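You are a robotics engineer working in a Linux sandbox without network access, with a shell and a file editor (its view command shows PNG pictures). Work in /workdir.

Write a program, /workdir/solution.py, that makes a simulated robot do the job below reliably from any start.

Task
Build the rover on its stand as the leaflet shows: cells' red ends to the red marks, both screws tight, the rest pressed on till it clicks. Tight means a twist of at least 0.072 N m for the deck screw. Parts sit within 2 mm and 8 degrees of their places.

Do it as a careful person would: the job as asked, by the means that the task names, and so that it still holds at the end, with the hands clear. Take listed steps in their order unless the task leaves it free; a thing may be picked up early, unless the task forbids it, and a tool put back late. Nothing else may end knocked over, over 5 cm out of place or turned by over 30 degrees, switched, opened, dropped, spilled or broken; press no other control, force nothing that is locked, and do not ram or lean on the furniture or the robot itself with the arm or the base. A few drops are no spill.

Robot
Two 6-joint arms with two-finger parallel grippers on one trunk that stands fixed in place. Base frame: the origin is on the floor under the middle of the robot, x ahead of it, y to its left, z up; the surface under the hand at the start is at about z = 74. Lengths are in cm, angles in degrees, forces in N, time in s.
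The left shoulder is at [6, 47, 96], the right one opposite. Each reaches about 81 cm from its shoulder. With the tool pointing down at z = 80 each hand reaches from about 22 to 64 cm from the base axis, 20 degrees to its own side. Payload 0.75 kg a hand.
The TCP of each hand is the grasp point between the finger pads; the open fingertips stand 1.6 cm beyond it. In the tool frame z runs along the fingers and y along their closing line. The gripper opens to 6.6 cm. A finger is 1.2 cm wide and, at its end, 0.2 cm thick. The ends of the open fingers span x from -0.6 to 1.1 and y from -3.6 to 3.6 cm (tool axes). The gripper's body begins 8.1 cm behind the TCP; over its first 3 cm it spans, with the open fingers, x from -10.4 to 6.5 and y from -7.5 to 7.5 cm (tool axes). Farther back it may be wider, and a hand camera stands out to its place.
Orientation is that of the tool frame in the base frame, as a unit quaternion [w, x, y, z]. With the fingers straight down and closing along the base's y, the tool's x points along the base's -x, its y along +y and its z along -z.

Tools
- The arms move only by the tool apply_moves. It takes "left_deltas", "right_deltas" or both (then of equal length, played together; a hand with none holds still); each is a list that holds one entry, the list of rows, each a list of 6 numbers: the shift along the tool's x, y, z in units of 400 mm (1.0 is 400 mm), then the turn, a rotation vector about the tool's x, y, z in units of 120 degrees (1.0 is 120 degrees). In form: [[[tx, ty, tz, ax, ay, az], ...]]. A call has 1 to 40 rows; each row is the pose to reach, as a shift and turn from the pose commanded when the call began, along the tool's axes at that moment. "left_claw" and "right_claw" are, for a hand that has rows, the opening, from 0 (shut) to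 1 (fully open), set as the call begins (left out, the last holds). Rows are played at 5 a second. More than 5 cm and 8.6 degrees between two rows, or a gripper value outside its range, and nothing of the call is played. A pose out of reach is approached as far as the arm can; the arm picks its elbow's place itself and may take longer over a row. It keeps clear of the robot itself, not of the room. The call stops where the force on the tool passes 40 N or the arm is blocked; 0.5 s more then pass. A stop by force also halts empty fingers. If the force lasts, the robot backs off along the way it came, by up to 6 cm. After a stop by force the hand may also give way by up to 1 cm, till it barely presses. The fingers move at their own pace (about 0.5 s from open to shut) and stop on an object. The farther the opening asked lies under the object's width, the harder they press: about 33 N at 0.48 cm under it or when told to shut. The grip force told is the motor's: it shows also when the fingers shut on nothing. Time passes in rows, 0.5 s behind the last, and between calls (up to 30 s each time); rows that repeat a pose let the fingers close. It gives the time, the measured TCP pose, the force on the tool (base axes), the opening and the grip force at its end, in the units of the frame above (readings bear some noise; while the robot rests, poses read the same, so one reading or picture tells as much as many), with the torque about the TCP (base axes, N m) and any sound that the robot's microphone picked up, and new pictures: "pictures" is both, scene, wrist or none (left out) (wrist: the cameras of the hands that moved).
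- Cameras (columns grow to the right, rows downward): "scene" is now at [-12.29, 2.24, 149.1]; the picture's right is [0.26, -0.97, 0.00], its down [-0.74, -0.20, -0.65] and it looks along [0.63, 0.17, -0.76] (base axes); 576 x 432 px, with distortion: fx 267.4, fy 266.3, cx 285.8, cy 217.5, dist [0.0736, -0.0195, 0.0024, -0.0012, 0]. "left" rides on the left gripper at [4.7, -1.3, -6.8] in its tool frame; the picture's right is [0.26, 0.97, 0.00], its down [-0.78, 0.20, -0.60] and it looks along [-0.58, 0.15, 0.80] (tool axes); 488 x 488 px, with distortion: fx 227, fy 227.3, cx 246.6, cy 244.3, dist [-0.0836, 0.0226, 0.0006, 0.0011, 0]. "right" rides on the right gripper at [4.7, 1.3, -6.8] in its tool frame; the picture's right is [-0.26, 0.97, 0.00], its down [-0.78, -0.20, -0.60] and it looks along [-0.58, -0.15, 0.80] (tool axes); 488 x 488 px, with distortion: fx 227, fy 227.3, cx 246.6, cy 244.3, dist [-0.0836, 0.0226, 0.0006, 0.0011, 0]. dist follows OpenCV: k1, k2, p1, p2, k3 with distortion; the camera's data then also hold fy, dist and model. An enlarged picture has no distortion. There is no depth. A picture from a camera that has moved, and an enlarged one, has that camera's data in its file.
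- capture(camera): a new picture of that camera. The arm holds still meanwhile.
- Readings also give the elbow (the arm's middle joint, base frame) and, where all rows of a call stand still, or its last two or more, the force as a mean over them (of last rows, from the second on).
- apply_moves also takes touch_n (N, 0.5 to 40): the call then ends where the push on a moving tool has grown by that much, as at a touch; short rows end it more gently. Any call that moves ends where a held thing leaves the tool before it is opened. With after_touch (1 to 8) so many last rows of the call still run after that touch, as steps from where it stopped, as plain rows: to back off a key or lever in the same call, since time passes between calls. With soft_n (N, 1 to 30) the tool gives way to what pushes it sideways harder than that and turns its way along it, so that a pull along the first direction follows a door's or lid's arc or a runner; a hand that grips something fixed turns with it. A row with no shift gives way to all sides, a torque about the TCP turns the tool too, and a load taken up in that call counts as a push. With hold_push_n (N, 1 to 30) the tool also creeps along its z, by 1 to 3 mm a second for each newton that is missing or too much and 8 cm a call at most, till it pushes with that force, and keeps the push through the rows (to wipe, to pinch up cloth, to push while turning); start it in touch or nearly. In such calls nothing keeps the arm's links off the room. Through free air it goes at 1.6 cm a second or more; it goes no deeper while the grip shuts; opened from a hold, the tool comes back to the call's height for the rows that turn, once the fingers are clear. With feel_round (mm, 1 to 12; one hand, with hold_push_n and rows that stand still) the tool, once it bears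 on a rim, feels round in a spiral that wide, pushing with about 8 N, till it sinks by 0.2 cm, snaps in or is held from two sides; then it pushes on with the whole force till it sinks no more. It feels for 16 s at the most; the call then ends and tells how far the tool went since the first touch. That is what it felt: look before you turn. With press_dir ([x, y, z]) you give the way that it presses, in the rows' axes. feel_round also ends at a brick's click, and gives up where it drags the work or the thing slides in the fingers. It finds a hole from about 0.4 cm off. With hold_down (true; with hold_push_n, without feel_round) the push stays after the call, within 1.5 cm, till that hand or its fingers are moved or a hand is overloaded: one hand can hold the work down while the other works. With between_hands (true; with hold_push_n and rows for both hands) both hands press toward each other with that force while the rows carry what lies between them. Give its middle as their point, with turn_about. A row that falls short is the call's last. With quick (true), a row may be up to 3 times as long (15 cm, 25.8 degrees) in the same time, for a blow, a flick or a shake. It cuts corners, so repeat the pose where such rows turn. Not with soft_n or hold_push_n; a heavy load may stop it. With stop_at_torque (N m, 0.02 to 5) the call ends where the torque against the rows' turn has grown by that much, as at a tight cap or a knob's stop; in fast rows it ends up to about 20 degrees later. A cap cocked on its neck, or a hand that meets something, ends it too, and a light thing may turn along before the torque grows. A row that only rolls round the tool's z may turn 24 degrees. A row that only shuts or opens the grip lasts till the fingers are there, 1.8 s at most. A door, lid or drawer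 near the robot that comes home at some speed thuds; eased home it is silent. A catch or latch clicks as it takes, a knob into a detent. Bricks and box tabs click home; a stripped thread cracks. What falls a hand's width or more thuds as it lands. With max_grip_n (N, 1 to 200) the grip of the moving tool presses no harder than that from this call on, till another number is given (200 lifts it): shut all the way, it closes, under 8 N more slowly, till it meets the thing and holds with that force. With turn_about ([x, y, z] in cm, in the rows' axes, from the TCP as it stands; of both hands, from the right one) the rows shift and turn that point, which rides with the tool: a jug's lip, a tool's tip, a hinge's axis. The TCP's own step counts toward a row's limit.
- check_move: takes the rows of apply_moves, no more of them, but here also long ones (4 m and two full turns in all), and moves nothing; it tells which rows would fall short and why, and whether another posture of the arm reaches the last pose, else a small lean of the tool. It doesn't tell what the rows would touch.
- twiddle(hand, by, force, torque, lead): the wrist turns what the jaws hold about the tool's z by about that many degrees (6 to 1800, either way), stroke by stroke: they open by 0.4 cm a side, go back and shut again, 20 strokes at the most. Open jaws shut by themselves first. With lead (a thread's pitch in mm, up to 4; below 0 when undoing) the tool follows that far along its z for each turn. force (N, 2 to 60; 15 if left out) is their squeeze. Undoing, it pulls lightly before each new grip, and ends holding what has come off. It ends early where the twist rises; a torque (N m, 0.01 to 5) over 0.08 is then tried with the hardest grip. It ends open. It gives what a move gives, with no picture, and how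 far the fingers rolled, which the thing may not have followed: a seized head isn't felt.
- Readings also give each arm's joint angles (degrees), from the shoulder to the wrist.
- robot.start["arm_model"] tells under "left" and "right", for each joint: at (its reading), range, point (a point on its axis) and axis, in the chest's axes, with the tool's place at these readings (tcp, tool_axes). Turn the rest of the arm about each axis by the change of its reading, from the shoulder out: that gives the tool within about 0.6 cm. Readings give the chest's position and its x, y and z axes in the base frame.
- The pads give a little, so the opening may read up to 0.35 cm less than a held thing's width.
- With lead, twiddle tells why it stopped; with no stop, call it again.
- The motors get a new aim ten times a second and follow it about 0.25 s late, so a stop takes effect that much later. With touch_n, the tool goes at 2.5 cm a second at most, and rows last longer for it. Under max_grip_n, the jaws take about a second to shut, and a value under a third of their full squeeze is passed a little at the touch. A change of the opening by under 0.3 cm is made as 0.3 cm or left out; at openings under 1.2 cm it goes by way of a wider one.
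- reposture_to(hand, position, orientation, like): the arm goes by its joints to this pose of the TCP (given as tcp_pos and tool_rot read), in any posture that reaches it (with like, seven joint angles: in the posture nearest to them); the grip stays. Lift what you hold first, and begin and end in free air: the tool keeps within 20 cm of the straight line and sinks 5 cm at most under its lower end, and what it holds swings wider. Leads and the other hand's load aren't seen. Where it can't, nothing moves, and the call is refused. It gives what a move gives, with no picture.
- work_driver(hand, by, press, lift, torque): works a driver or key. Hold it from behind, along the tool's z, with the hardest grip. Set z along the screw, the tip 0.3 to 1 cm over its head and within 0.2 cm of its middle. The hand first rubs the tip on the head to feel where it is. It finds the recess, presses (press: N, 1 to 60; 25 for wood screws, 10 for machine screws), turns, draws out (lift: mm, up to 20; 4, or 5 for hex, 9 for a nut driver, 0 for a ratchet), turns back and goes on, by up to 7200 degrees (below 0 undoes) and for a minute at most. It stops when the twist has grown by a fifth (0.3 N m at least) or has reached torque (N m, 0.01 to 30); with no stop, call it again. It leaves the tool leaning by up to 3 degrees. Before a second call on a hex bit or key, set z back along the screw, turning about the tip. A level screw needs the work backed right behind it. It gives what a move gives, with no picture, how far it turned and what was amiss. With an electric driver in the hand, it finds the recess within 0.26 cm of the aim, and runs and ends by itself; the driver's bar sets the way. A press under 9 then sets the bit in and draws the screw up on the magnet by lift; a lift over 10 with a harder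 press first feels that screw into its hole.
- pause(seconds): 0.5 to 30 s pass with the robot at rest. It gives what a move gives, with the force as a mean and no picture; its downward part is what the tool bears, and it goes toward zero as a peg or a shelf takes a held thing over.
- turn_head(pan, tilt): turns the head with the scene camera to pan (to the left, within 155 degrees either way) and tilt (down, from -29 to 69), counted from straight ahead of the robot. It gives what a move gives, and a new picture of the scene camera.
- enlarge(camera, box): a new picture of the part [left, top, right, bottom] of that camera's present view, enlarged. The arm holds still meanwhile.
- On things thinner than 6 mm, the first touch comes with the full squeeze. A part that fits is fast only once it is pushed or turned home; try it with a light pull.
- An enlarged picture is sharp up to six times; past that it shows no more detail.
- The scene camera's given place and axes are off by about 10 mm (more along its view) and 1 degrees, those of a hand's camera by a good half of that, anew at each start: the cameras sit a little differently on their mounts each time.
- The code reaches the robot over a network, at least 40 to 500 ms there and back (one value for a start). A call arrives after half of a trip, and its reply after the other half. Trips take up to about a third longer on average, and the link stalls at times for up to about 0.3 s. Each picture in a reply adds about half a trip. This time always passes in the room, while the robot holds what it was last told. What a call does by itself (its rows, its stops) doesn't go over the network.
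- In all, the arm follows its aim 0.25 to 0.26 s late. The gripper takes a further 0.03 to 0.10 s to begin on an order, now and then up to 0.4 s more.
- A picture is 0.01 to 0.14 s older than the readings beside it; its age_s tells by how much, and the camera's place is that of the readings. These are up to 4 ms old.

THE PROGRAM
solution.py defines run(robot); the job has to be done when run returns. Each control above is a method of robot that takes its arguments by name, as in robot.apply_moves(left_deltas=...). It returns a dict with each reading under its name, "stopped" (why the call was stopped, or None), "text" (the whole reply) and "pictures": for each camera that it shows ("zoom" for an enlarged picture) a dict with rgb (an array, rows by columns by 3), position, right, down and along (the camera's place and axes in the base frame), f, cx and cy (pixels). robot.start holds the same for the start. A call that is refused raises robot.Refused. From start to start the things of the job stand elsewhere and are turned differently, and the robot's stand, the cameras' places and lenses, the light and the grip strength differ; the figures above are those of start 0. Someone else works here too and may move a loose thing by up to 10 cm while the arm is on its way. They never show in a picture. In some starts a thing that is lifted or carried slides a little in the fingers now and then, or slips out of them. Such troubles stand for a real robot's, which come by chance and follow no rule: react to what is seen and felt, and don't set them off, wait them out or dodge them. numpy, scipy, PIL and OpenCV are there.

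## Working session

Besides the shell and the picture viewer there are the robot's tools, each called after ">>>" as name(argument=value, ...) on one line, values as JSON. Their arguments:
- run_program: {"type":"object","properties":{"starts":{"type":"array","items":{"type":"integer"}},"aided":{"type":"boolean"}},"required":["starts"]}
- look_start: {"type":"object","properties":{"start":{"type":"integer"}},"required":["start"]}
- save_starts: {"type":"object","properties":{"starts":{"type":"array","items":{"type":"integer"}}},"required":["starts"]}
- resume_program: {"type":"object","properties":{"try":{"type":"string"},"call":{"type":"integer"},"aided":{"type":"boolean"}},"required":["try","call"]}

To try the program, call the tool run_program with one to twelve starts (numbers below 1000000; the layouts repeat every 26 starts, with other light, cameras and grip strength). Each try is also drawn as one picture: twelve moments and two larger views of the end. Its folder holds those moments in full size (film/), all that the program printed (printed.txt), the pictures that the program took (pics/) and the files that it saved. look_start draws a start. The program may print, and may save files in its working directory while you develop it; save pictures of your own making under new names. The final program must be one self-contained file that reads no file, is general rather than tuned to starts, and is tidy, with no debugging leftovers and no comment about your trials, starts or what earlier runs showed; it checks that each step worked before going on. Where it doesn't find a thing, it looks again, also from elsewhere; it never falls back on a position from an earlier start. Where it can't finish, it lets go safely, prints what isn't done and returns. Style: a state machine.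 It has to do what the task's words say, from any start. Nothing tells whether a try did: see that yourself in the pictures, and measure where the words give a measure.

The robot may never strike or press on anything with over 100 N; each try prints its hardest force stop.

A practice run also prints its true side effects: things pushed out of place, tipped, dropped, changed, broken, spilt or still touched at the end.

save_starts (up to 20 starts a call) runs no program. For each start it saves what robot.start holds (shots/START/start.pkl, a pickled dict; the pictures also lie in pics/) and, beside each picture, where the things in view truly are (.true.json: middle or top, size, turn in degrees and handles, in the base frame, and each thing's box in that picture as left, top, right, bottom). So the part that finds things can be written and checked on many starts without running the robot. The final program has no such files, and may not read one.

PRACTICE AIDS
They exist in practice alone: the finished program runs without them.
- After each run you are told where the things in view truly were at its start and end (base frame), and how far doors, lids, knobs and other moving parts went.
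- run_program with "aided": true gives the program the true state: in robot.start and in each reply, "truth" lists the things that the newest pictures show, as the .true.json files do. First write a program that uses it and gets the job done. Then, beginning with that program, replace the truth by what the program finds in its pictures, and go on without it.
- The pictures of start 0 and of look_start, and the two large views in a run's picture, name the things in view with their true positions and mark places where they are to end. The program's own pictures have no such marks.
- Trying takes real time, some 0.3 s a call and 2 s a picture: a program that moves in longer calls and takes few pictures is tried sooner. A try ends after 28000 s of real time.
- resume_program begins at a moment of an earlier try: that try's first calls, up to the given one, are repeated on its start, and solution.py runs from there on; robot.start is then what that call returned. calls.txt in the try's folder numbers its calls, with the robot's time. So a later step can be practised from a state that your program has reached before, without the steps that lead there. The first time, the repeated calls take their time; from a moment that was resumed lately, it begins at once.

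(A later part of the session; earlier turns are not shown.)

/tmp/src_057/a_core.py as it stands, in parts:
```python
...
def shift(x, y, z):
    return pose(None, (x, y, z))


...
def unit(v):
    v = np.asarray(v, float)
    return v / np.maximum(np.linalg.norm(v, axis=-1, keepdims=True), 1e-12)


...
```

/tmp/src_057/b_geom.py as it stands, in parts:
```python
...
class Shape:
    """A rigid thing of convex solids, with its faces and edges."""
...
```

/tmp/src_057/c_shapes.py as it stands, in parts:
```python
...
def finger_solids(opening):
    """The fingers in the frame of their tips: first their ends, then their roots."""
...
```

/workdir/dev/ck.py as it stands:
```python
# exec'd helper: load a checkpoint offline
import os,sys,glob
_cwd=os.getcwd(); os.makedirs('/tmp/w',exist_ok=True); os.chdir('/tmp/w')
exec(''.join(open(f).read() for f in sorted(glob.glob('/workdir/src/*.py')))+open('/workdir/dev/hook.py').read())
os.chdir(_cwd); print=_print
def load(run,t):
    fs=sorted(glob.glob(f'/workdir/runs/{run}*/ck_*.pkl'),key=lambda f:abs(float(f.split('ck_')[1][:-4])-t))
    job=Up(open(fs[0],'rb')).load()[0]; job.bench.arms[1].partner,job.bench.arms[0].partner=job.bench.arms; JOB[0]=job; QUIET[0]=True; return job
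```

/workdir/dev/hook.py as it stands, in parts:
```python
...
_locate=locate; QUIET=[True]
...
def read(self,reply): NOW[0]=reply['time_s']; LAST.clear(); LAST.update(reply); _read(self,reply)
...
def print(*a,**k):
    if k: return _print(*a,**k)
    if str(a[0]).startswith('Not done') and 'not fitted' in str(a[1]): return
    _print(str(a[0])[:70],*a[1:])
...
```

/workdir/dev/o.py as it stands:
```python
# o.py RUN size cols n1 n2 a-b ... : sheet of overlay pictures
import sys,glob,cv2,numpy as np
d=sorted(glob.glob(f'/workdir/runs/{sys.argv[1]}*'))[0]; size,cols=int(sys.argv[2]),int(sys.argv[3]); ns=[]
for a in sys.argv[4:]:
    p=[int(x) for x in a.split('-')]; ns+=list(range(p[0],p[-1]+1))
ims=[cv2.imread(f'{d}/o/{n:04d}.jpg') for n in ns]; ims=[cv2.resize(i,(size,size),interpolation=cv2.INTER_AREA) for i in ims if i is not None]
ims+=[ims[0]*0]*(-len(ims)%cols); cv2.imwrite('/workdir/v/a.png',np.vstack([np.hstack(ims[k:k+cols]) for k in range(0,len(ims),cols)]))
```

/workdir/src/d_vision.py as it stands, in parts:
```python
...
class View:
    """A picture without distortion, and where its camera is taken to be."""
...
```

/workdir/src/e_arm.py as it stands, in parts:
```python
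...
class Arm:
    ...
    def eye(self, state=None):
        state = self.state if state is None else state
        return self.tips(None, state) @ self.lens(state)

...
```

View /workdir/v/a.png

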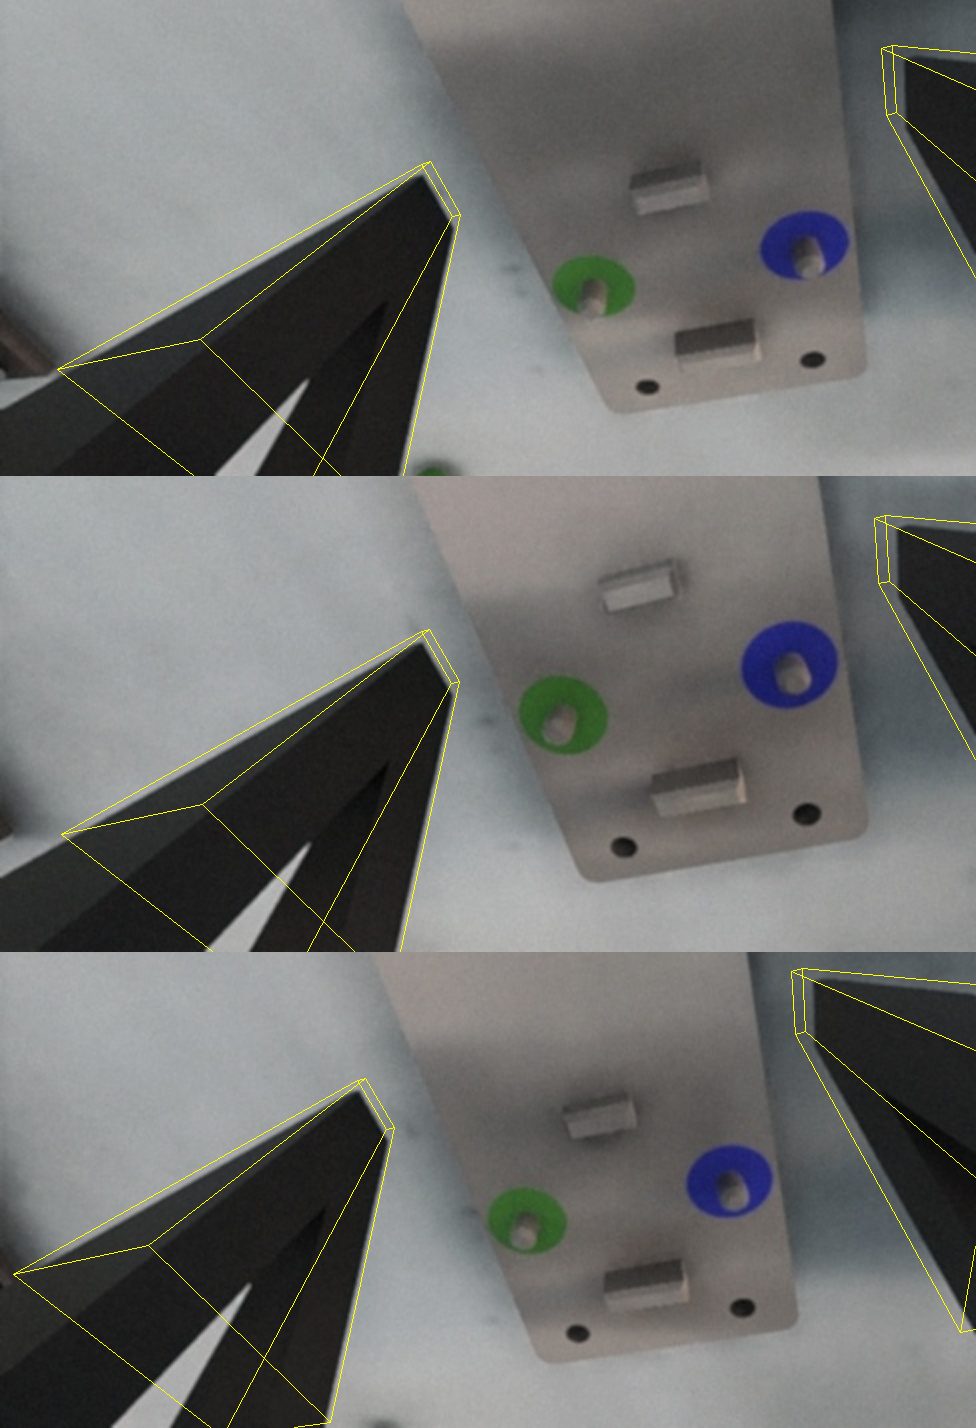

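```bash
cd /workdir && python3 dev/o.py 067_start56 440 3 1-3 36-38; grep -h " fingers " runs/06[167]_start*/notes.txt | awk '{printf "%s%s", $3, (NR%6? " ":"\n")}'; grep -n "^def locate" -A42 src/d_vision.py
```

```text
0.82 0.90 0.90 0.77 0.90 0.91
0.35 0.68 0.92 0.57 0.83 0.87
0.87 0.89 0.86 0.73 0.81 0.88
0.86 0.88 0.89 0.84 0.93 0.89
0.76 0.90 0.90 0.85 0.90 0.91
0.57 0.47 0.48 0.77 0.93 0.93
0.85 0.89 0.89 0.83 0.93 0.89
0.90 0.91 0.91 0.91 0.92 0.93
0.85 0.90 0.91 0.87 0.92 0.92
0.58 0.84 0.88 0.67 0.44 0.44
0.89 0.89 0.91 0.88 0.88 0.87
0.88 0.92 0.91 0.88 0.90 0.88
0.65 0.90 0.89 0.40 0.80 0.90
0.87 0.89 0.90 0.82 0.92 0.91
0.81 0.92 0.92 0.85 0.90 0.90
0.83 0.88 0.89 0.83 0.90 0.90
277:def locate(view, shape, guesses, reach, spread, others=(), tries=3, sampled=False):
278-    """The best fit of a shape within a reach (cm) of some guessed poses, or None.
279-
280-    The spread is the uncertainty of a guess: six deviations, or their covariance.
281-    Sampled guesses are only points to start from: the first is the one that is expected."""
282-    spread = np.diag(np.square(spread)) if np.ndim(spread) == 1 else spread
283-    prior, centre = np.linalg.inv(spread), apply(guesses[0], shape.centre)
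284-    scale = view.scale(centre)
285-    corners = np.vstack([view.pixels(apply(t, shape.points[::3])) for t in guesses])
286-    low, high = corners.min(0) - (reach + 0.3) * scale - 6, corners.max(0) + (reach + 0.3) * scale + 6
287-    finest = min(1.0, max(45.0, 90 / shape.radius) / scale)
288-    shrink = min(finest, max(7.0, 22 / shape.radius, 7 / reach) / scale)
289-    sizes = np.geomspace(shrink, finest, int(np.log2(finest / shrink) + 1.8))
290-    if view.patch(low, high, shrink) is None:
291-        return None
292-    if glitters := GLITTER in shape.colours:
293-        finest = min(finest, 60 / scale)
294-        fine = view.patch(low, high, finest).painted(scale * finest)
295-        levels = [fine.patch((0, 0), fine.size, size) for size in (min(shrink / finest, 1), 1)]
296-    else:
297-        levels = [view.patch(low, high, size) for size in sizes]
298-    coarse = levels[0]
299-    coarse.cover(others)
300-    radius = int(np.ceil(reach * scale * shrink))
301-    windows = sliding_window_view(coarse.layers(radius), (2 * radius + 1,) * 2, axis=(1, 2))
302-    edges = int(np.clip(12 * len(shape.planes), 100, 500))
303-    slides = [Sketch(coarse, shape, t, edges // 2).slide(windows) for t in guesses]
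304-    fits = []
305-    for k in np.argsort([-score for score, _ in slides])[:tries]:
306-        if slides[k][0] < max(0.25, 0.8 * max(score for score, _ in slides)):
307-            break
308-        centre = apply(guesses[k], shape.centre)
309-        slopes = pixel_rates(coarse, centre[None], centre)[0]
310-        t = nudged(guesses[k], centre, spread @ slopes.T @ np.linalg.solve(slopes @ spread @ slopes.T, slides[k][1]))
311-        expected = guesses[0] if sampled else guesses[k]
312-        fits.append((refine(coarse, shape, t, expected, prior, (3, 1.5), edges), expected))
313-    for guess in guesses[:tries // 2] if sampled else ():
314-        fits.append((refine(coarse, shape, guess, guesses[0], prior, (2, 1.5), edges), guesses[0]))
315-    for level in levels[1:]:
316-        level.cover(others)
317-        best = max((fit.score for fit, _ in fits if fit), default=0)
318-        fits = [(refine(level, shape, fit.pose, expected, prior, (3, 1.5), 2 * edges), expected)
319-                for fit, expected in fits if fit and fit.score > best - 0.1 - 0.2 * glitters]
```

View /workdir/v/a.png

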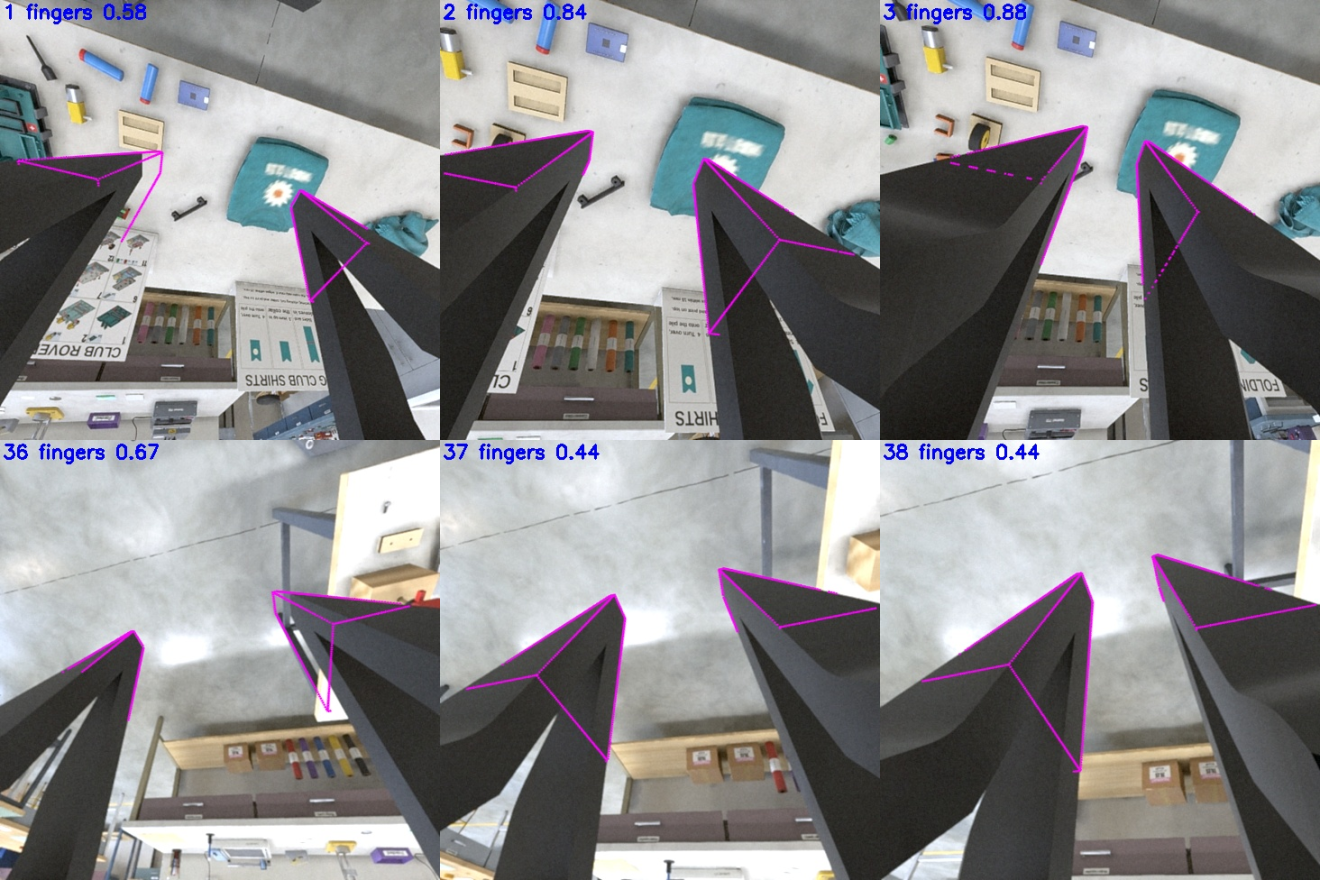

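```bash
cd /workdir && cat > dev/t88.py <<'E'
exec(open('/workdir/dev/ck.py').read())
import pickle,re
QUIET[0]=True
for run in sorted(glob.glob('/workdir/runs/06[0167]_start*'))+sorted(glob.glob('/workdir/runs/05*_start*')):
    if not os.path.exists(run+'/notes.txt'): continue
    ns=[int(m) for m in re.findall(r'#(\d+) fingers',open(run+'/notes.txt').read())]
    if len(ns)<6: continue
    out=[]
    for n in (ns[0],ns[3]):
        d=pickle.load(open(f'{run}/o/{n:04d}.pkl','rb'))
        im=cv2.imdecode(d['jpg'],1); v=View(im.astype(np.float32),d['focal'],d['centre'],d['eye'])
        tips=d['guesses'][0]; sh,root=[Shape(s) for s in finger_solids(6.6)]
        sight=unit(tips[:3,3]-v.eye[:3,3]); sp=d['spread'].copy(); sp[:3,:3]+=0.4*np.outer(sight,sight)
        gs=[shift(*sight*k)@tips for k in (0,-0.5,0.5,-1,1,-1.5,1.5,-2,2)]
        f0=_locate(v,sh,[tips],1.0,d['spread'],[(root,tips)])
        f=_locate(v,sh,gs,1.0,sp,[(root,tips)],6,True)
        out.append(f"{f0.score if f0 else 0:.2f} {f.score:.2f} {(v.eye[:3,:3].T@(f.pose-tips)[:3,3]).round(2)}")
    print(run[-11:],*out,sep=' | ')
E
python3 dev/t88.py 2>&1 | tail -40
```

```text
060_start21 | -0.02 -0.01 [ 0.05  0.03 -0.43] | -0.02 -0.02 [-0.27  0.18 -0.23]
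060_start22 | 0.00 -0.00 [0.07 0.04 0.11] | -0.03 -0.01 [-0.01 -0.01 -0.56]
060_start23 | -0.01 -0.01 [-0.05  0.13 -0.55] | -0.02 -0.01 [-0.36 -0.01 -0.71]
060_start24 | -0.01 -0.01 [ 0.32  0.25 -0.2 ] | -0.02 -0.02 [-0.28 -0.03  0.35]
061_start25 | -0.03 -0.00 [ 0.03 -0.03 -0.48] | -0.05 -0.01 [-0.13  0.    0.83]
061_start43 | -0.07 -0.01 [ 0.04 -0.03 -0.52] | -0.11 -0.00 [0.1  0.19 0.13]
061_start47 | -0.02 -0.02 [-0.36 -0.    0.22] | -0.01 -0.01 [-0.06  0.21 -0.6 ]
061_start50 | -0.03 -0.02 [ 0.03  0.13 -0.32] | -0.02 -0.02 [-0.01 -0.01 -0.1 ]
066_start69 | -0.06 -0.00 [ 0.06 -0.    0.35] | -0.03 -0.01 [ 0.11 -0.02  0.39]
066_start72 | -0.06 -0.00 [-0.17  0.02  0.03] | -0.01 -0.00 [-0.04 -0.04 -0.14]
066_start73 | -0.09 -0.01 [ 0.1   0.04 -0.27] | -0.02 -0.01 [ 0.13  0.06 -0.49]
066_start76 | -0.03 -0.01 [0.11 0.03 0.15] | -0.01 -0.00 [-0.03 -0.07  0.04]
67_start102 | -0.06 -0.01 [ 0.08 -0.14 -1.05] | -0.02 -0.02 [-0.07 -0.4  -0.45]
067_start56 | -0.11 -0.01 [-0.1  -0.39  0.87] | -0.06 -0.01 [ 0.15  0.36 -1.09]
067_start64 | -0.01 -0.01 [-0.02  0.37 -0.49] | -0.03 -0.02 [ 0.14 -0.01  0.78]
067_start66 | -0.02 -0.02 [-0.42  0.07  0.33] | -0.01 -0.01 [-0.3   0.14  0.17]
067_start68 | -0.04 -0.01 [-0.1  -0.12  0.21] | -0.12 -0.00 [-0.14 -0.08  0.33]
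067_start70 | -0.00 -0.00 [-0.07 -0.02  0.03] | -0.04 -0.01 [-0.08 -0.13 -0.19]
067_start74 | -0.01 -0.01 [ 0.09 -0.39 -0.44] | -0.03 -0.01 [-0.23 -0.03 -0.13]
067_start95 | -0.11 -0.01 [ 0.02  0.27 -0.44] | -0.02 -0.01 [ 0.13 -0.14  0.52]
052_start13 | -0.03 -0.00 [ 0.08  0.06 -0.45] | -0.02 -0.01 [ 0.06 -0.08 -0.3 ]
052_start14 | -0.03 -0.01 [-0.09 -0.07  0.34] | -0.04 -0.01 [-0.09 -0.01 -0.11]
052_start15 | -0.02 -0.02 [-0.06  0.07 -0.37] | -0.03 -0.01 [ 0.2   0.08 -0.57]
052_start16 | -0.08 -0.01 [ 0.29 -0.18  0.15] | -0.06 -0.01 [-0.16 -0.06 -0.46]
057_start17 | -0.02 -0.01 [-0.03 -0.04 -0.06] | -0.01 -0.01 [0.28 0.2  0.14]
057_start18 | -0.04 -0.01 [ 0.21  0.11 -1.2 ] | -0.05 -0.01 [-0.01 -0.03  0.27]
057_start19 | -0.03 -0.00 [ 0.04 -0.04  0.35] | -0.01 -0.01 [ 0.2   0.03 -0.3 ]
057_start20 | -0.00 -0.00 [-0.04 -0.14  0.03] | -0.03 -0.01 [-0.1   0.11 -0.28]
```

```bash
cd /workdir && sed -n 5,6p dev/hook.py | cut -c1-250; sed -n 18p dev/hook.py | cut -c1-250; grep -ln "imdecode" dev/*.py | head -3; grep -h "imdecode" dev/t4*.py dev/t5*.py dev/t6*.py | head -2 | cut -c1-250
```

```text
def note(*a): print(*a,file=NOTE,flush=True)
def show(v,g=.8): return np.ascontiguousarray((np.clip(v.image/1.15,0,1)**g*255).astype(np.uint8)[...,::-1])
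        pickle.dump(dict(jpg=cv2.imencode('.jpg',(np.clip(view.image/1.5,0,1)*255).astype(np.uint8),[1,97])[1],focal=view.focal,centre=view.centre,eye=view.eye,shape=name_of(shape),
dev/m_stand3.py
dev/rf.py
dev/t25.py
    v=View(cv2.imdecode(r['jpg'],1).astype(np.float32)/255*1.5,r['focal'],r['centre'],r['eye']); t=r['pose']
    im=cv2.imdecode(d['jpg'],1).astype(np.float32)/255*1.5
```

```bash
cd /workdir && sed -i 's/View(im.astype(np.float32),/View(im.astype(np.float32)\/170,/' dev/t88.py && python3 dev/t88.py 2>&1 | tail -40
```

```text
060_start21 | 0.86 0.81 [-0.01 -0.56 -0.3 ] | 0.86 0.86 [-0.27  0.18 -0.21]
060_start22 | 0.55 0.82 [ 0.64 -0.49 -1.42] | 0.85 0.86 [0.54 0.48 0.05]
060_start23 | 0.86 0.86 [-0.05  0.13 -0.55] | 0.91 0.88 [-0.35 -0.02 -0.7 ]
060_start24 | 0.87 0.88 [ 0.32  0.25 -0.19] | 0.89 0.89 [-0.28 -0.03  0.36]
061_start25 | 0.80 0.82 [ 0.57  0.31 -0.7 ] | 0.77 0.78 [-0.89 -0.2   0.1 ]
061_start43 | 0.36 0.74 [-0.99 -0.68 -0.92] | 0.64 0.75 [-0.42 -0.07 -0.68]
061_start47 | 0.87 0.88 [ 0.33  0.48 -0.04] | 0.84 0.75 [-0.32 -0.26  1.07]
061_start50 | 0.86 0.86 [-0.29  0.5   0.01] | 0.83 0.82 [-0.25 -0.61  0.07]
066_start69 | 0.76 0.76 [0.95 0.48 0.46] | 0.85 0.87 [0.01 0.65 0.32]
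066_start72 | 0.83 0.81 [-0.55 -0.43 -0.95] | 0.78 0.80 [-0.08 -0.48  1.26]
066_start73 | 0.85 0.82 [-0.1  -0.54 -0.52] | 0.83 0.83 [ 0.04 -0.7   0.23]
066_start76 | 0.91 0.87 [-0.29  0.67  0.39] | 0.91 0.92 [ 0.55  0.06 -0.08]
67_start102 | 0.85 0.85 [ 0.04 -0.19 -0.92] | 0.87 0.85 [-0.07 -0.4  -0.44]
067_start56 | 0.59 0.80 [-0.56  0.35 -1.21] | 0.68 0.81 [ 0.15  0.36 -1.1 ]
067_start64 | 0.89 0.87 [-0.02  0.38 -0.5 ] | 0.88 0.85 [ 0.35  0.49 -0.52]
067_start66 | 0.88 0.88 [-0.42  0.07  0.34] | 0.88 0.89 [-0.3   0.14  0.17]
067_start68 | 0.82 0.79 [ 0.38 -0.54 -0.43] | 0.40 0.86 [-0.02 -0.36 -1.47]
067_start70 | 0.86 0.91 [-0.07 -0.02  0.03] | 0.83 0.84 [-0.06 -0.08  1.37]
067_start74 | 0.82 0.82 [ 0.09 -0.37 -0.48] | 0.84 0.87 [0.16 0.45 0.21]
067_start95 | 0.82 0.80 [-0.84  1.03 -0.9 ] | 0.84 0.83 [-0.52 -0.01 -0.09]
052_start13 | 0.87 0.87 [ 0.17  0.48 -0.41] | 0.86 0.86 [ 0.29 -0.33  0.39]
052_start14 | 0.82 0.79 [ 0.7  -0.4  -0.19] | 0.80 0.77 [-0.46 -0.68 -0.1 ]
052_start15 | 0.86 0.83 [-0.06  0.08 -0.37] | 0.82 0.81 [ 0.16 -0.74  0.2 ]
052_start16 | 0.78 0.79 [-0.45  0.15  1.51] | 0.74 0.74 [-1.1  -0.29  0.05]
057_start17 | 0.90 0.91 [-0.11  0.42 -0.52] | 0.85 0.81 [0.28 0.19 0.14]
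057_start18 | 0.55 0.83 [ 0.21  0.13 -1.25] | 0.66 0.68 [-0.66 -0.96  0.84]
057_start19 | 0.68 0.85 [ 0.14  0.05 -1.1 ] | 0.86 0.84 [ 0.21  0.02 -0.27]
057_start20 | 0.88 0.89 [-0.04 -0.13 -0.01] | 0.87 0.87 [ 0.73  0.15 -0.05]
```

```bash
cd /workdir && grep -n "force on the tool passed" -B22 -A8 runs/067_start70/notes.txt | cut -c1-150; grep -n "something blocks" -B22 -A26 runs/067_start70/notes.txt | cut -c1-150
```

```text
117-pick t337 w307 clip left cost 11.4 direct False clip tilt 40>50 w3.4 at [28. 37. 75.]
118-   #81 clip 0.94 sh1.00 [ 0.11  0.09  0.04  0.64 -0.04  0.05] n1 r0.8 0.2s
119-   #82 clip 0.94 sh1.00 [-0.02  0.    0.03  0.6   0.07 -0.06] n1 r0.8 0.1s
120-carry t381 w320 clip
121-   #83 clip 0.93 sh1.00 [0.   0.   0.05 0.56 0.09 0.13] n7 r0.9 0.6s
122-set_down t381 w321 clip
123-   #84 clip 0.93 sh1.00 [-0.02 -0.01 -0.    0.05 -0.08 -0.02] n7 r0.9 0.5s
124-  down 0.06
125-   #85 clip 0.90 sh1.00 [ -0.02  -0.01   0.03   0.77   0.13 179.95] n25 r1.5 0.7s
126-   #86 clip 0.49 sh1.00 [  0.68   0.07   1.    -2.95   2.   -81.99] n72 r1.5 0.7s
127-CK call 195
128-choose t400 w334 clip
129-pick t400 w337 clip left cost 0.0 direct True clip tilt 0>0 w3.4 at [37.  7. 75.]
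130-   #87 clip 0.95 sh1.00 [-0.11 -0.02  0.02 -0.05  0.2   0.03] n1 r0.8 0.1s
131-   #88 clip 0.94 sh1.00 [-0.    0.   -0.01 -0.06  0.07  0.02] n1 r0.8 0.1s
132-carry t430 w458 clip
133-   #89 clip 0.90 sh0.97 [ 0.07  0.02 -0.01  0.41 -0.04 -0.4 ] n7 r0.9 0.6s
134-   #90 clip 0.89 sh0.99 [ 0.02  0.02  0.05 -1.33  0.35  0.65] n7 r0.9 0.4s
135-insert t434 w462 clip
136-   #91 built 0.78 sh0.74 [-0.   -0.02  0.03 -0.1  -0.01 -0.07] n7 r0.7 1.3s
137-  hold 10 [ 3.94 -3.89  0.22] 60
138-   #92 built 0.77 sh0.89 [-0.04 -0.01 -0.04  0.08  0.04  0.29] n7 r0.8 1.7s
139:   > 217 apply_moves stopped in row 5 (right hand): the force on the tool passed its limit at 40 N (the readings are from after the stop); the com
140:  !! Trouble('the right arm was stopped: stopped in row 5 (right hand): the force on the tool passed its limit at 40 N (the readings are from afte
141-recover t460 w483 clip
142-carry t477 w490 clip
143-   #93 clip 0.90 sh0.98 [ 0.02  0.01  0.03 -0.42  0.03  0.3 ] n7 r0.9 0.6s
144-   #94 clip 0.91 sh0.99 [ 0.01  0.    0.01 -0.25 -0.06  0.08] n7 r0.9 0.4s
145-insert t479 w493 clip
146-   #95 built 0.77 sh0.75 [ 0.06  0.11 -0.02 -0.05  0.08 -0.15] n7 r0.7 0.9s
147-  hold 10 [ 3.94 -3.89  0.22] 60
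148-   #96 built 0.78 sh0.91 [ 0.1   0.05 -0.04  0.06  0.07 -0.27] n7 r0.7 0.9s
430-  draw 0.13 [0.02 0.17 1.11] [  2.8  12.6 -10.6]
431-  drawn 2.2436579281975524 [-0.28  0.39  2.1 ] [-1.8 -8.9 -3.8]
432-CK call 671
433-choose t1620 w1700 controller
434-drive t1620 w1700 controller
435-   #238 driver 0.89 sh0.57 [ 0.09  0.06  0.03  0.86 -0.5   2.52] n7 r1.0 0.2s
436-   #239 bit -1.00 sh0.00 [0. 0. 0. 0. 0. 0.] n7 r2.5 0.0s
437-   #240 bit 0.56 sh0.91 [-0.19 -1.    0.03 -4.39  0.5  -0.18] n25 r2.5 0.2s
438-   #241 built 0.75 sh0.89 [ 0.14  0.    0.07  0.24  0.07 -1.02] n7 r0.8 0.5s
439-   #242 driver 0.84 sh0.59 [-0.06 -0.    0.11 -0.01  0.36  0.27] n7 r1.0 0.2s
440-   #243 bit -1.00 sh0.00 [ 0.  0.  0.  0. -0.  0.] n7 r2.5 0.1s
441-   #244 bit 0.52 sh0.69 [-0.17 -0.68  0.12 -4.15  0.26  0.44] n25 r2.5 0.1s
442-   #245 built 0.78 sh0.28 [ 0.07  0.05  0.05 -0.02 -0.11 -0.79] n7 r0.7 0.3s
443-   #246 built 0.84 sh0.03 [ 0.07  0.03  0.06  0.09 -0.24 -0.39] n7 r0.6 0.2s
444-   #247 bit 0.91 sh0.94 [-0.06  0.23 -0.05  0.12 -0.25 -0.81] n7 r2.5 0.2s
445-  watch 1 [-0.18 -0.04 -0.08 -0.17  0.82 -0.07] [-0.82 -0.32  0.48]
446-   #248 built 0.71 sh0.61 [ 0.01  0.05  0.05  0.66  0.29 -0.03] n7 r0.8 0.5s
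447-   #249 built 0.79 sh0.07 [-0.07  0.02  0.05 -0.1  -0.03 -0.23] n7 r0.6 0.3s
448-   #250 bit 0.87 sh0.91 [ 0.07 -0.15 -0.06 -0.67 -1.46  1.38] n7 r0.9 0.2s
449-  watch 2 [ 0.17  0.07 -0.06  0.37 -0.73  0.09] [ 0.17 -0.86  0.49]
450-  hold 22 [-3.97 -3.76  0.32] 40
451-   #251 built 0.78 sh0.71 [ 0.   -0.04  0.05 -0.03 -0.2   0.18] n7 r0.7 0.6s
452:  !! Trouble('something blocks the right arm')
453-recover t1694 w1758 controller
454-CK call 702
455-choose t1704 w1766 controller
456-drive t1704 w1766 controller
457-   #252 driver 0.88 sh0.57 [ 0.03  0.01  0.03 -0.26  0.1   0.69] n7 r1.0 0.2s
458-   #253 bit -1.00 sh0.00 [ 0.  0.  0. -0.  0. -0.] n7 r2.5 0.0s
459-   #254 bit 0.70 sh0.58 [-0.53 -0.35 -0.01 -1.25  2.6   0.14] n25 r2.5 0.1s
460-   #255 built 0.05 sh0.79 [ 0.33 -0.02  0.31  0.17  5.84  0.27] n7 r0.7 1.0s
461-   #256 built 0.52 sh0.81 [-0.1   0.03 -0.02  0.15  0.31 -0.44] n25 r0.7 1.4s
462-   #257 built 0.72 sh0.80 [ 0.33 -0.01  0.3   0.17  6.02  0.33] n9 r0.8 0.9s
463-  !! Trouble('the rover sits askew on its stand')
464-recover t1710 w1777 controller
465-  draw 0.07 [-0.11  0.3   0.98] [  5.2  13.5 -11.3]
466-  drawn 2.2 [-0.15  0.22  2.09] [-3.5 -8.9 -4.8]
467-reseat t1722 w1787 controller
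468-  drag [-0.28  0.15 -0.49] [-0.16  0.02  0.  ] [ 1.   -0.03  0.  ] [-1.14 -1.11  4.7 ] [ 0.01  0.09  0.31 -6.03  0.12  0.33]
469-   #258 built 0.78 sh0.65 [-0.07  0.    0.    0.05 -0.04  0.02] n7 r0.7 0.3s
470-recover t1754 w1814 controller
471-CK call 724
472-choose t1762 w1817 controller
473-drive t1762 w1817 controller
474-   #259 driver 0.88 sh0.61 [ 0.13  0.14 -0.15  2.09 -2.84  0.1 ] n7 r1.0 0.2s
475-   #260 bit -1.00 sh0.00 [ 0.  0.  0. -0.  0. -0.] n7 r2.5 0.0s
476-   #261 bit 0.63 sh0.52 [-0.52 -0.41  0.01 -2.03  2.14  0.01] n25 r2.5 0.1s
477-   #262 built 0.76 sh0.89 [-0.02 -0.01  0.08  0.23  0.1  -0.05] n7 r0.8 0.5s
478-   #263 driver 0.82 sh0.61 [-0.04 -0.01  0.   -0.13  0.26  0.9 ] n7 r1.0 0.2s
```

```bash
cd /workdir && awk '/^choose t2455/{p=1} /^choose t3131/{exit} p{print}' runs/067_start70/notes.txt | grep -v "built\|CK call" | cut -c1-130 | awk 'NR<14 || NR>52' | head -120
```

```text
choose t2455 w2276 wheel
pick t2455 w2280 wheel left cost 0.5 direct True wheel tilt 10>10 w5.2 at [46. 29. 77.]
   #341 wheel 0.37 sh0.94 [ -0.     0.27   0.37   4.5  -25.76  -0.09] n1 r0.8 0.1s
  !! Trouble('the wheel is not where it was')
recover t2471 w2286 wheel
choose t2472 w2286 wheel
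   #342 wheel 0.63 sh0.94 [-0.04  0.31  0.37 -3.42 14.66  0.21] n49 r2.5 0.8s
   #343 wheel 0.20 sh0.69 [ 0.96 -0.38  0.21 -1.57  0.57 -6.12] n2 r2.5 0.1s
pick t2476 w2292 wheel left cost 0.5 direct True wheel tilt 11>10 w5.2 at [46. 29. 77.]
   #344 wheel 0.55 sh0.93 [ 0.1  -0.17 -0.33  0.6  -1.86  0.1 ] n1 r0.8 0.1s
   #345 wheel 0.60 sh0.92 [ -0.     0.01   0.01   2.33 -11.71  -0.14] n1 r0.8 0.1s
carry t2495 w2301 wheel
   #346 wheel 0.73 sh0.91 [ 0.03 -0.12  0.04 -0.29 -0.4  -0.15] n7 r0.9 0.2s
 R stir0.07: m [-102    4   -2] 0.3 F [14 -3 -4] g 4.99 30.0  #366
 R stir0.13: m [-102   -7   -3] 0.1 F [15 -2 -3] g 4.99 30.4  #366
 R stir0.19: m [-100  -13   -7] 0.1 F [13 -2 -5] g 4.99 30.6  #366
watch t2740 w2527 wheel
   #368 wheel 0.71 sh0.91 [-0.   -0.09 -0.12  0.15  1.93  0.7 ] n7 r0.9 0.3s
   #369 wheel 0.71 sh0.91 [-0.02 -0.13 -0.22  0.43  1.31  0.61] n25 r0.9 0.7s
insert t2758 w2543 wheel
  hold 16 [ 3.97 -3.64  0.32] 40
 R aim [0 0 0]: m [-141    0    0] 0.2 F [-10   4   1] g 4.99 30.0  #373
 R 0.65: m [-94  -9 -14] 0.6 F [-13   9   1] g 4.99 30.3  #373
 R stir0.07: m [-90   1  -3] 0.1 F [14 -4 -3] g 4.99 30.5  #373
 R stir0.13: m [-90  -3  -2] 0.2 F [14 -3 -4] g 4.99 30.1  #373
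 R 0: m [-87  14 -20] 1.0 F [-5 10  0] g 4.99 31.0  #373
 R stir0.19: m [-88 -10   4] 0.3 F [14 -4 -4] g 4.99 30.8  #373
 R aim [0 0 0]: m [-136   -6  -10] 0.3 F [ 4 -2  2] g 4.99 30.3  #374
 R 0.65: m [-117   -7  -15] 0.6 F [-12   9   2] g 4.99 30.2  #374
 R stir0.07: m [-115   -9    2] 0.1 F [13 -3 -4] g 4.99 29.7  #374
 R stir0.13: m [-113  -13    2] 0.3 F [13 -3 -3] g 4.99 30.4  #374
 R stir0.19: m [-112   -7    6] 0.1 F [14 -4 -4] g 4.99 30.1  #374
 R aim [0 0 0]: m [-139   -4    1] 0.2 F [-2  1 -4] g 4.99 30.5  #375
 R 0.65: m [-114    3   -3] 0.6 F [-11   8   2] g 4.99 30.2  #375
 R stir0.07: m [-110    1   18] 0.3 F [ 7  0 -4] g 4.99 30.4  #375
 R stir0.13: m [-109   -5    4] 0.2 F [14 -3 -4] g 4.99 30.4  #375
 R stir0.19: m [-109   -3    2] 0.3 F [14 -2 -4] g 4.99 30.2  #375
watch t2875 w2672 wheel
   #378 wheel 0.70 sh0.91 [ 0.   -0.21 -0.   -0.12 -1.25 -0.2 ] n7 r0.9 0.3s
   #379 wheel 0.71 sh0.91 [-0.02 -0.27 -0.14  0.41  2.53 -0.05] n25 r0.9 0.6s
insert t2893 w2689 wheel
  hold 16 [ 3.97 -3.64  0.32] 40
 R aim [0 0 0]: m [-146   -9   -6] 0.3 F [ 3 -1  1] g 4.99 30.5  #383
 R 0.65: m [-91   3  -8] 0.5 F [-4  4  2] g 4.99 30.4  #383
 R stir0.07: m [-86  12  11] 0.5 F [14 -3 -4] g 4.99 30.7  #383
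 R 0: m [-82  23  -1] 0.8 F [ 0 10 -1] g 4.99 30.7  #383
 R stir0.13: m [-83   7  15] 0.4 F [15 -3 -4] g 4.99 30.4  #383
 R stir0.19: m [-83   4   6] 0.5 F [15 -3 -4] g 4.99 30.3  #383
 R aim [0 0 0]: m [-141   -1    2] 0.1 F [-10   4   2] g 4.99 30.2  #385
 R 0.65: m [-116    6   -5] 0.5 F [-13   9   3] g 4.99 30.2  #385
 R stir0.07: m [-113    9   13] 0.5 F [ 7  1 -4] g 4.99 30.2  #385
 R stir0.13: m [-112    3   13] 0.1 F [14 -3 -4] g 4.99 30.6  #385
 R stir0.19: m [-111    1   18] 0.4 F [ 9 -1 -4] g 4.99 30.1  #385
 R aim [0 0 0]: m [-141    9    2] 0.3 F [-2  1  2] g 4.99 30.7  #386
 R 0.65: m [-115   -2   -7] 0.6 F [-12   9   2] g 4.99 30.4  #386
 R stir0.07: m [-110   -3   11] 0.3 F [13 -2 -4] g 4.99 30.2  #386
 R stir0.13: m [-110   -5   10] 0.2 F [15 -3 -4] g 4.99 30.3  #386
 R stir0.19: m [-112   -7    6] 0.2 F [14 -2 -4] g 4.99 30.0  #386
 R aim [ 0 12  4]: m [-143    3   -8] 0.3 F [-13   5   2] g 4.99 30.6  #387
 R 0.65: m [-116   14   -6] 0.4 F [-12  10   2] g 4.99 30.3  #387
 R stir0.07: m [-112   11    9] 0.3 F [ 9 -2 -5] g 4.99 30.1  #387
 R stir0.13: m [-111   10   13] 0.4 F [15 -3 -4] g 4.99 29.9  #387
 R stir0.19: m [-108    4   11] 0.3 F [15 -3 -5] g 4.99 30.3  #387
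  !! Trouble('the wheel does not go into its place')
recover t3053 w2854 wheel
set_down t3066 w2863 wheel
   > 1245 apply_moves heard: thud | stopped in row 11 (left hand): the held thing left the tool; the commanded pose is now the mea
  !! Trouble('the left arm was stopped: stopped in row 11 (left hand): the held thing left the tool; the commanded pose is now the
recover t3071 w2865 wheel
   > 1246 reposture_to heard: thud
choose t3073 w2866 wheel
hunt t3073 w2866 wheel
   #388 wheel 0.18 sh0.74 [  -0.08   -2.5     0.26   -5.15   -0.12 -175.17] n50 r3.0 0.2s
   #389 wheel 0.62 sh0.72 [ 1.08  0.32 -0.32 64.37 -8.   13.33] n700 r2.6 0.9s
   #390 wheel 0.38 sh0.80 [  -1.44   -0.63    0.35 -123.83  -13.58  119.61] n700 r2.6 0.9s
   #391 wheel 0.42 sh1.00 [ 0.02 -0.81  0.86 -2.94 -6.86  1.08] n1 r2.5 0.1s
   #392 wheel 0.07 sh1.00 [  1.86   1.2    0.48  -9.2    5.39 102.71] n50 r3.0 0.2s
   #393 wheel 0.51 sh0.34 [ -0.12  -0.46  -0.5  -45.51   7.33  51.28] n700 r2.6 0.8s
   #394 wheel 0.16 sh0.29 [-0.35 -1.25 -0.07 12.02 -5.29  4.7 ] n1 r2.5 0.1s
   #395 wheel 0.23 sh0.62 [ -0.37   1.76   0.41   0.75   1.87 -30.39] n50 r3.0 0.2s
   #396 wheel 0.06 sh1.00 [  0.46  -3.88   0.63   4.69   0.34 179.18] n50 r3.0 0.2s
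   #397 wheel 0.52 sh0.81 [   1.63    0.77    0.78   12.15   54.12 -171.02] n700 r2.6 0.9s
   #398 wheel 0.38 sh1.00 [  1.47  -1.02   1.33 -12.77 -57.17 169.61] n700 r2.6 0.9s
   #399 wheel 0.20 sh1.00 [-0.64 -3.54 -1.63  0.55 -4.14  0.65] n1 r2.5 0.1s
   #400 wheel 0.48 sh0.56 [-3.41 -1.21 -3.91 11.76 13.   -0.81] n700 r2.6 0.9s
   #401 wheel 0.36 sh0.43 [ 1.12 -2.82 -1.05 63.4  48.62 99.51] n700 r2.6 1.0s
   #402 wheel 0.11 sh0.68 [ -0.28  -1.28  -0.08   9.23  -0.25 177.61] n50 r3.0 0.2s
   #403 wheel 0.09 sh0.99 [  1.42   3.9    0.04   1.11  -0.22 136.69] n50 r3.0 0.2s
   #404 wheel 0.55 sh0.71 [   0.91   -0.95    0.41 -123.05  -82.72   17.24] n700 r2.6 1.2s
   #405 wheel 0.48 sh1.00 [  1.33   0.63   0.51 -44.05 -19.4  -54.67] n700 r2.6 1.1s
   #406 wheel 0.66 sh0.77 [ -1.54   0.51  -2.96  -8.2   22.57 106.21] n700 r2.6 1.3s
   #407 wheel 0.55 sh0.86 [-0.31 -0.59  1.02 -1.32 -0.27 -0.02] n1 r2.5 0.1s
```

```bash
cd /workdir; wc -l src/*; ls dev | head -120; ls runs | tail -20
```

```text
   178 src/a_core.py
   157 src/b_geom.py
   212 src/c_shapes.py
   444 src/d_vision.py
   322 src/e_arm.py
   442 src/f_bench.py
   563 src/g_plan.py
   796 src/h_job.py
  3114 total
antenna.pkl
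b.sh
bumper.pkl
bundle.py
carved.pkl
cell.pkl
chassis.pkl
chassis2.pkl
ck.py
clip.pkl
controller.pkl
core.py
d.py
deck.pkl
dome.pkl
e1.py
e10.py
e11.py
e12.py
e13.py
e14.py
e15.py
e16.py
e17.py
e18.py
e19.py
e2.py
e20.py
e21.py
e22.py
e3.py
e4.py
e5.py
e50.py
e51.py
e6.py
e60.py
e61.py
e62.py
e7.py
e8.py
e9.py
ed.py
finger.pkl
geom.py
hook.py
k.py
k2.py
lg.py
m_chassis.py
m_driver.py
m_driver2.py
m_finger.py
m_finger2.py
m_parts.py
m_parts2.py
m_stand.py
m_stand2.py
m_stand3.py
mk.sh
motor.pkl
mt.py
n.sh
o.py
p1.py
p2.py
p3.py
p4.py
rf.py
s.py
screw.pkl
screws.pkl
shapes.py
shield.pkl
sonar.pkl
stations.pkl
t1.py
t10.py
t11.py
t12.py
t13.py
t14.py
t15.py
t16.py
t17.py
t18.py
t19.py
t2.py
t20.py
t21.py
t22.py
t23.py
t24.py
t25.py
t26.py
t27.py
t28.py
t29.py
t3.py
t30.py
t31.py
t32.py
t33.py
t34.py
t35.py
t36.py
t37.py
t38.py
t39.py
t4.py
t40.py
t41.py
t42.py
t43.py
t44.py
t45.py
t46.py
t47.py
t5.py
t50.py
060_start24
061_start25
061_start43
061_start47
061_start50
063_start50
064_start50
065_start50
066_start69
066_start72
066_start73
066_start76
067_start102
067_start56
067_start64
067_start66
067_start68
067_start70
067_start74
067_start95
```

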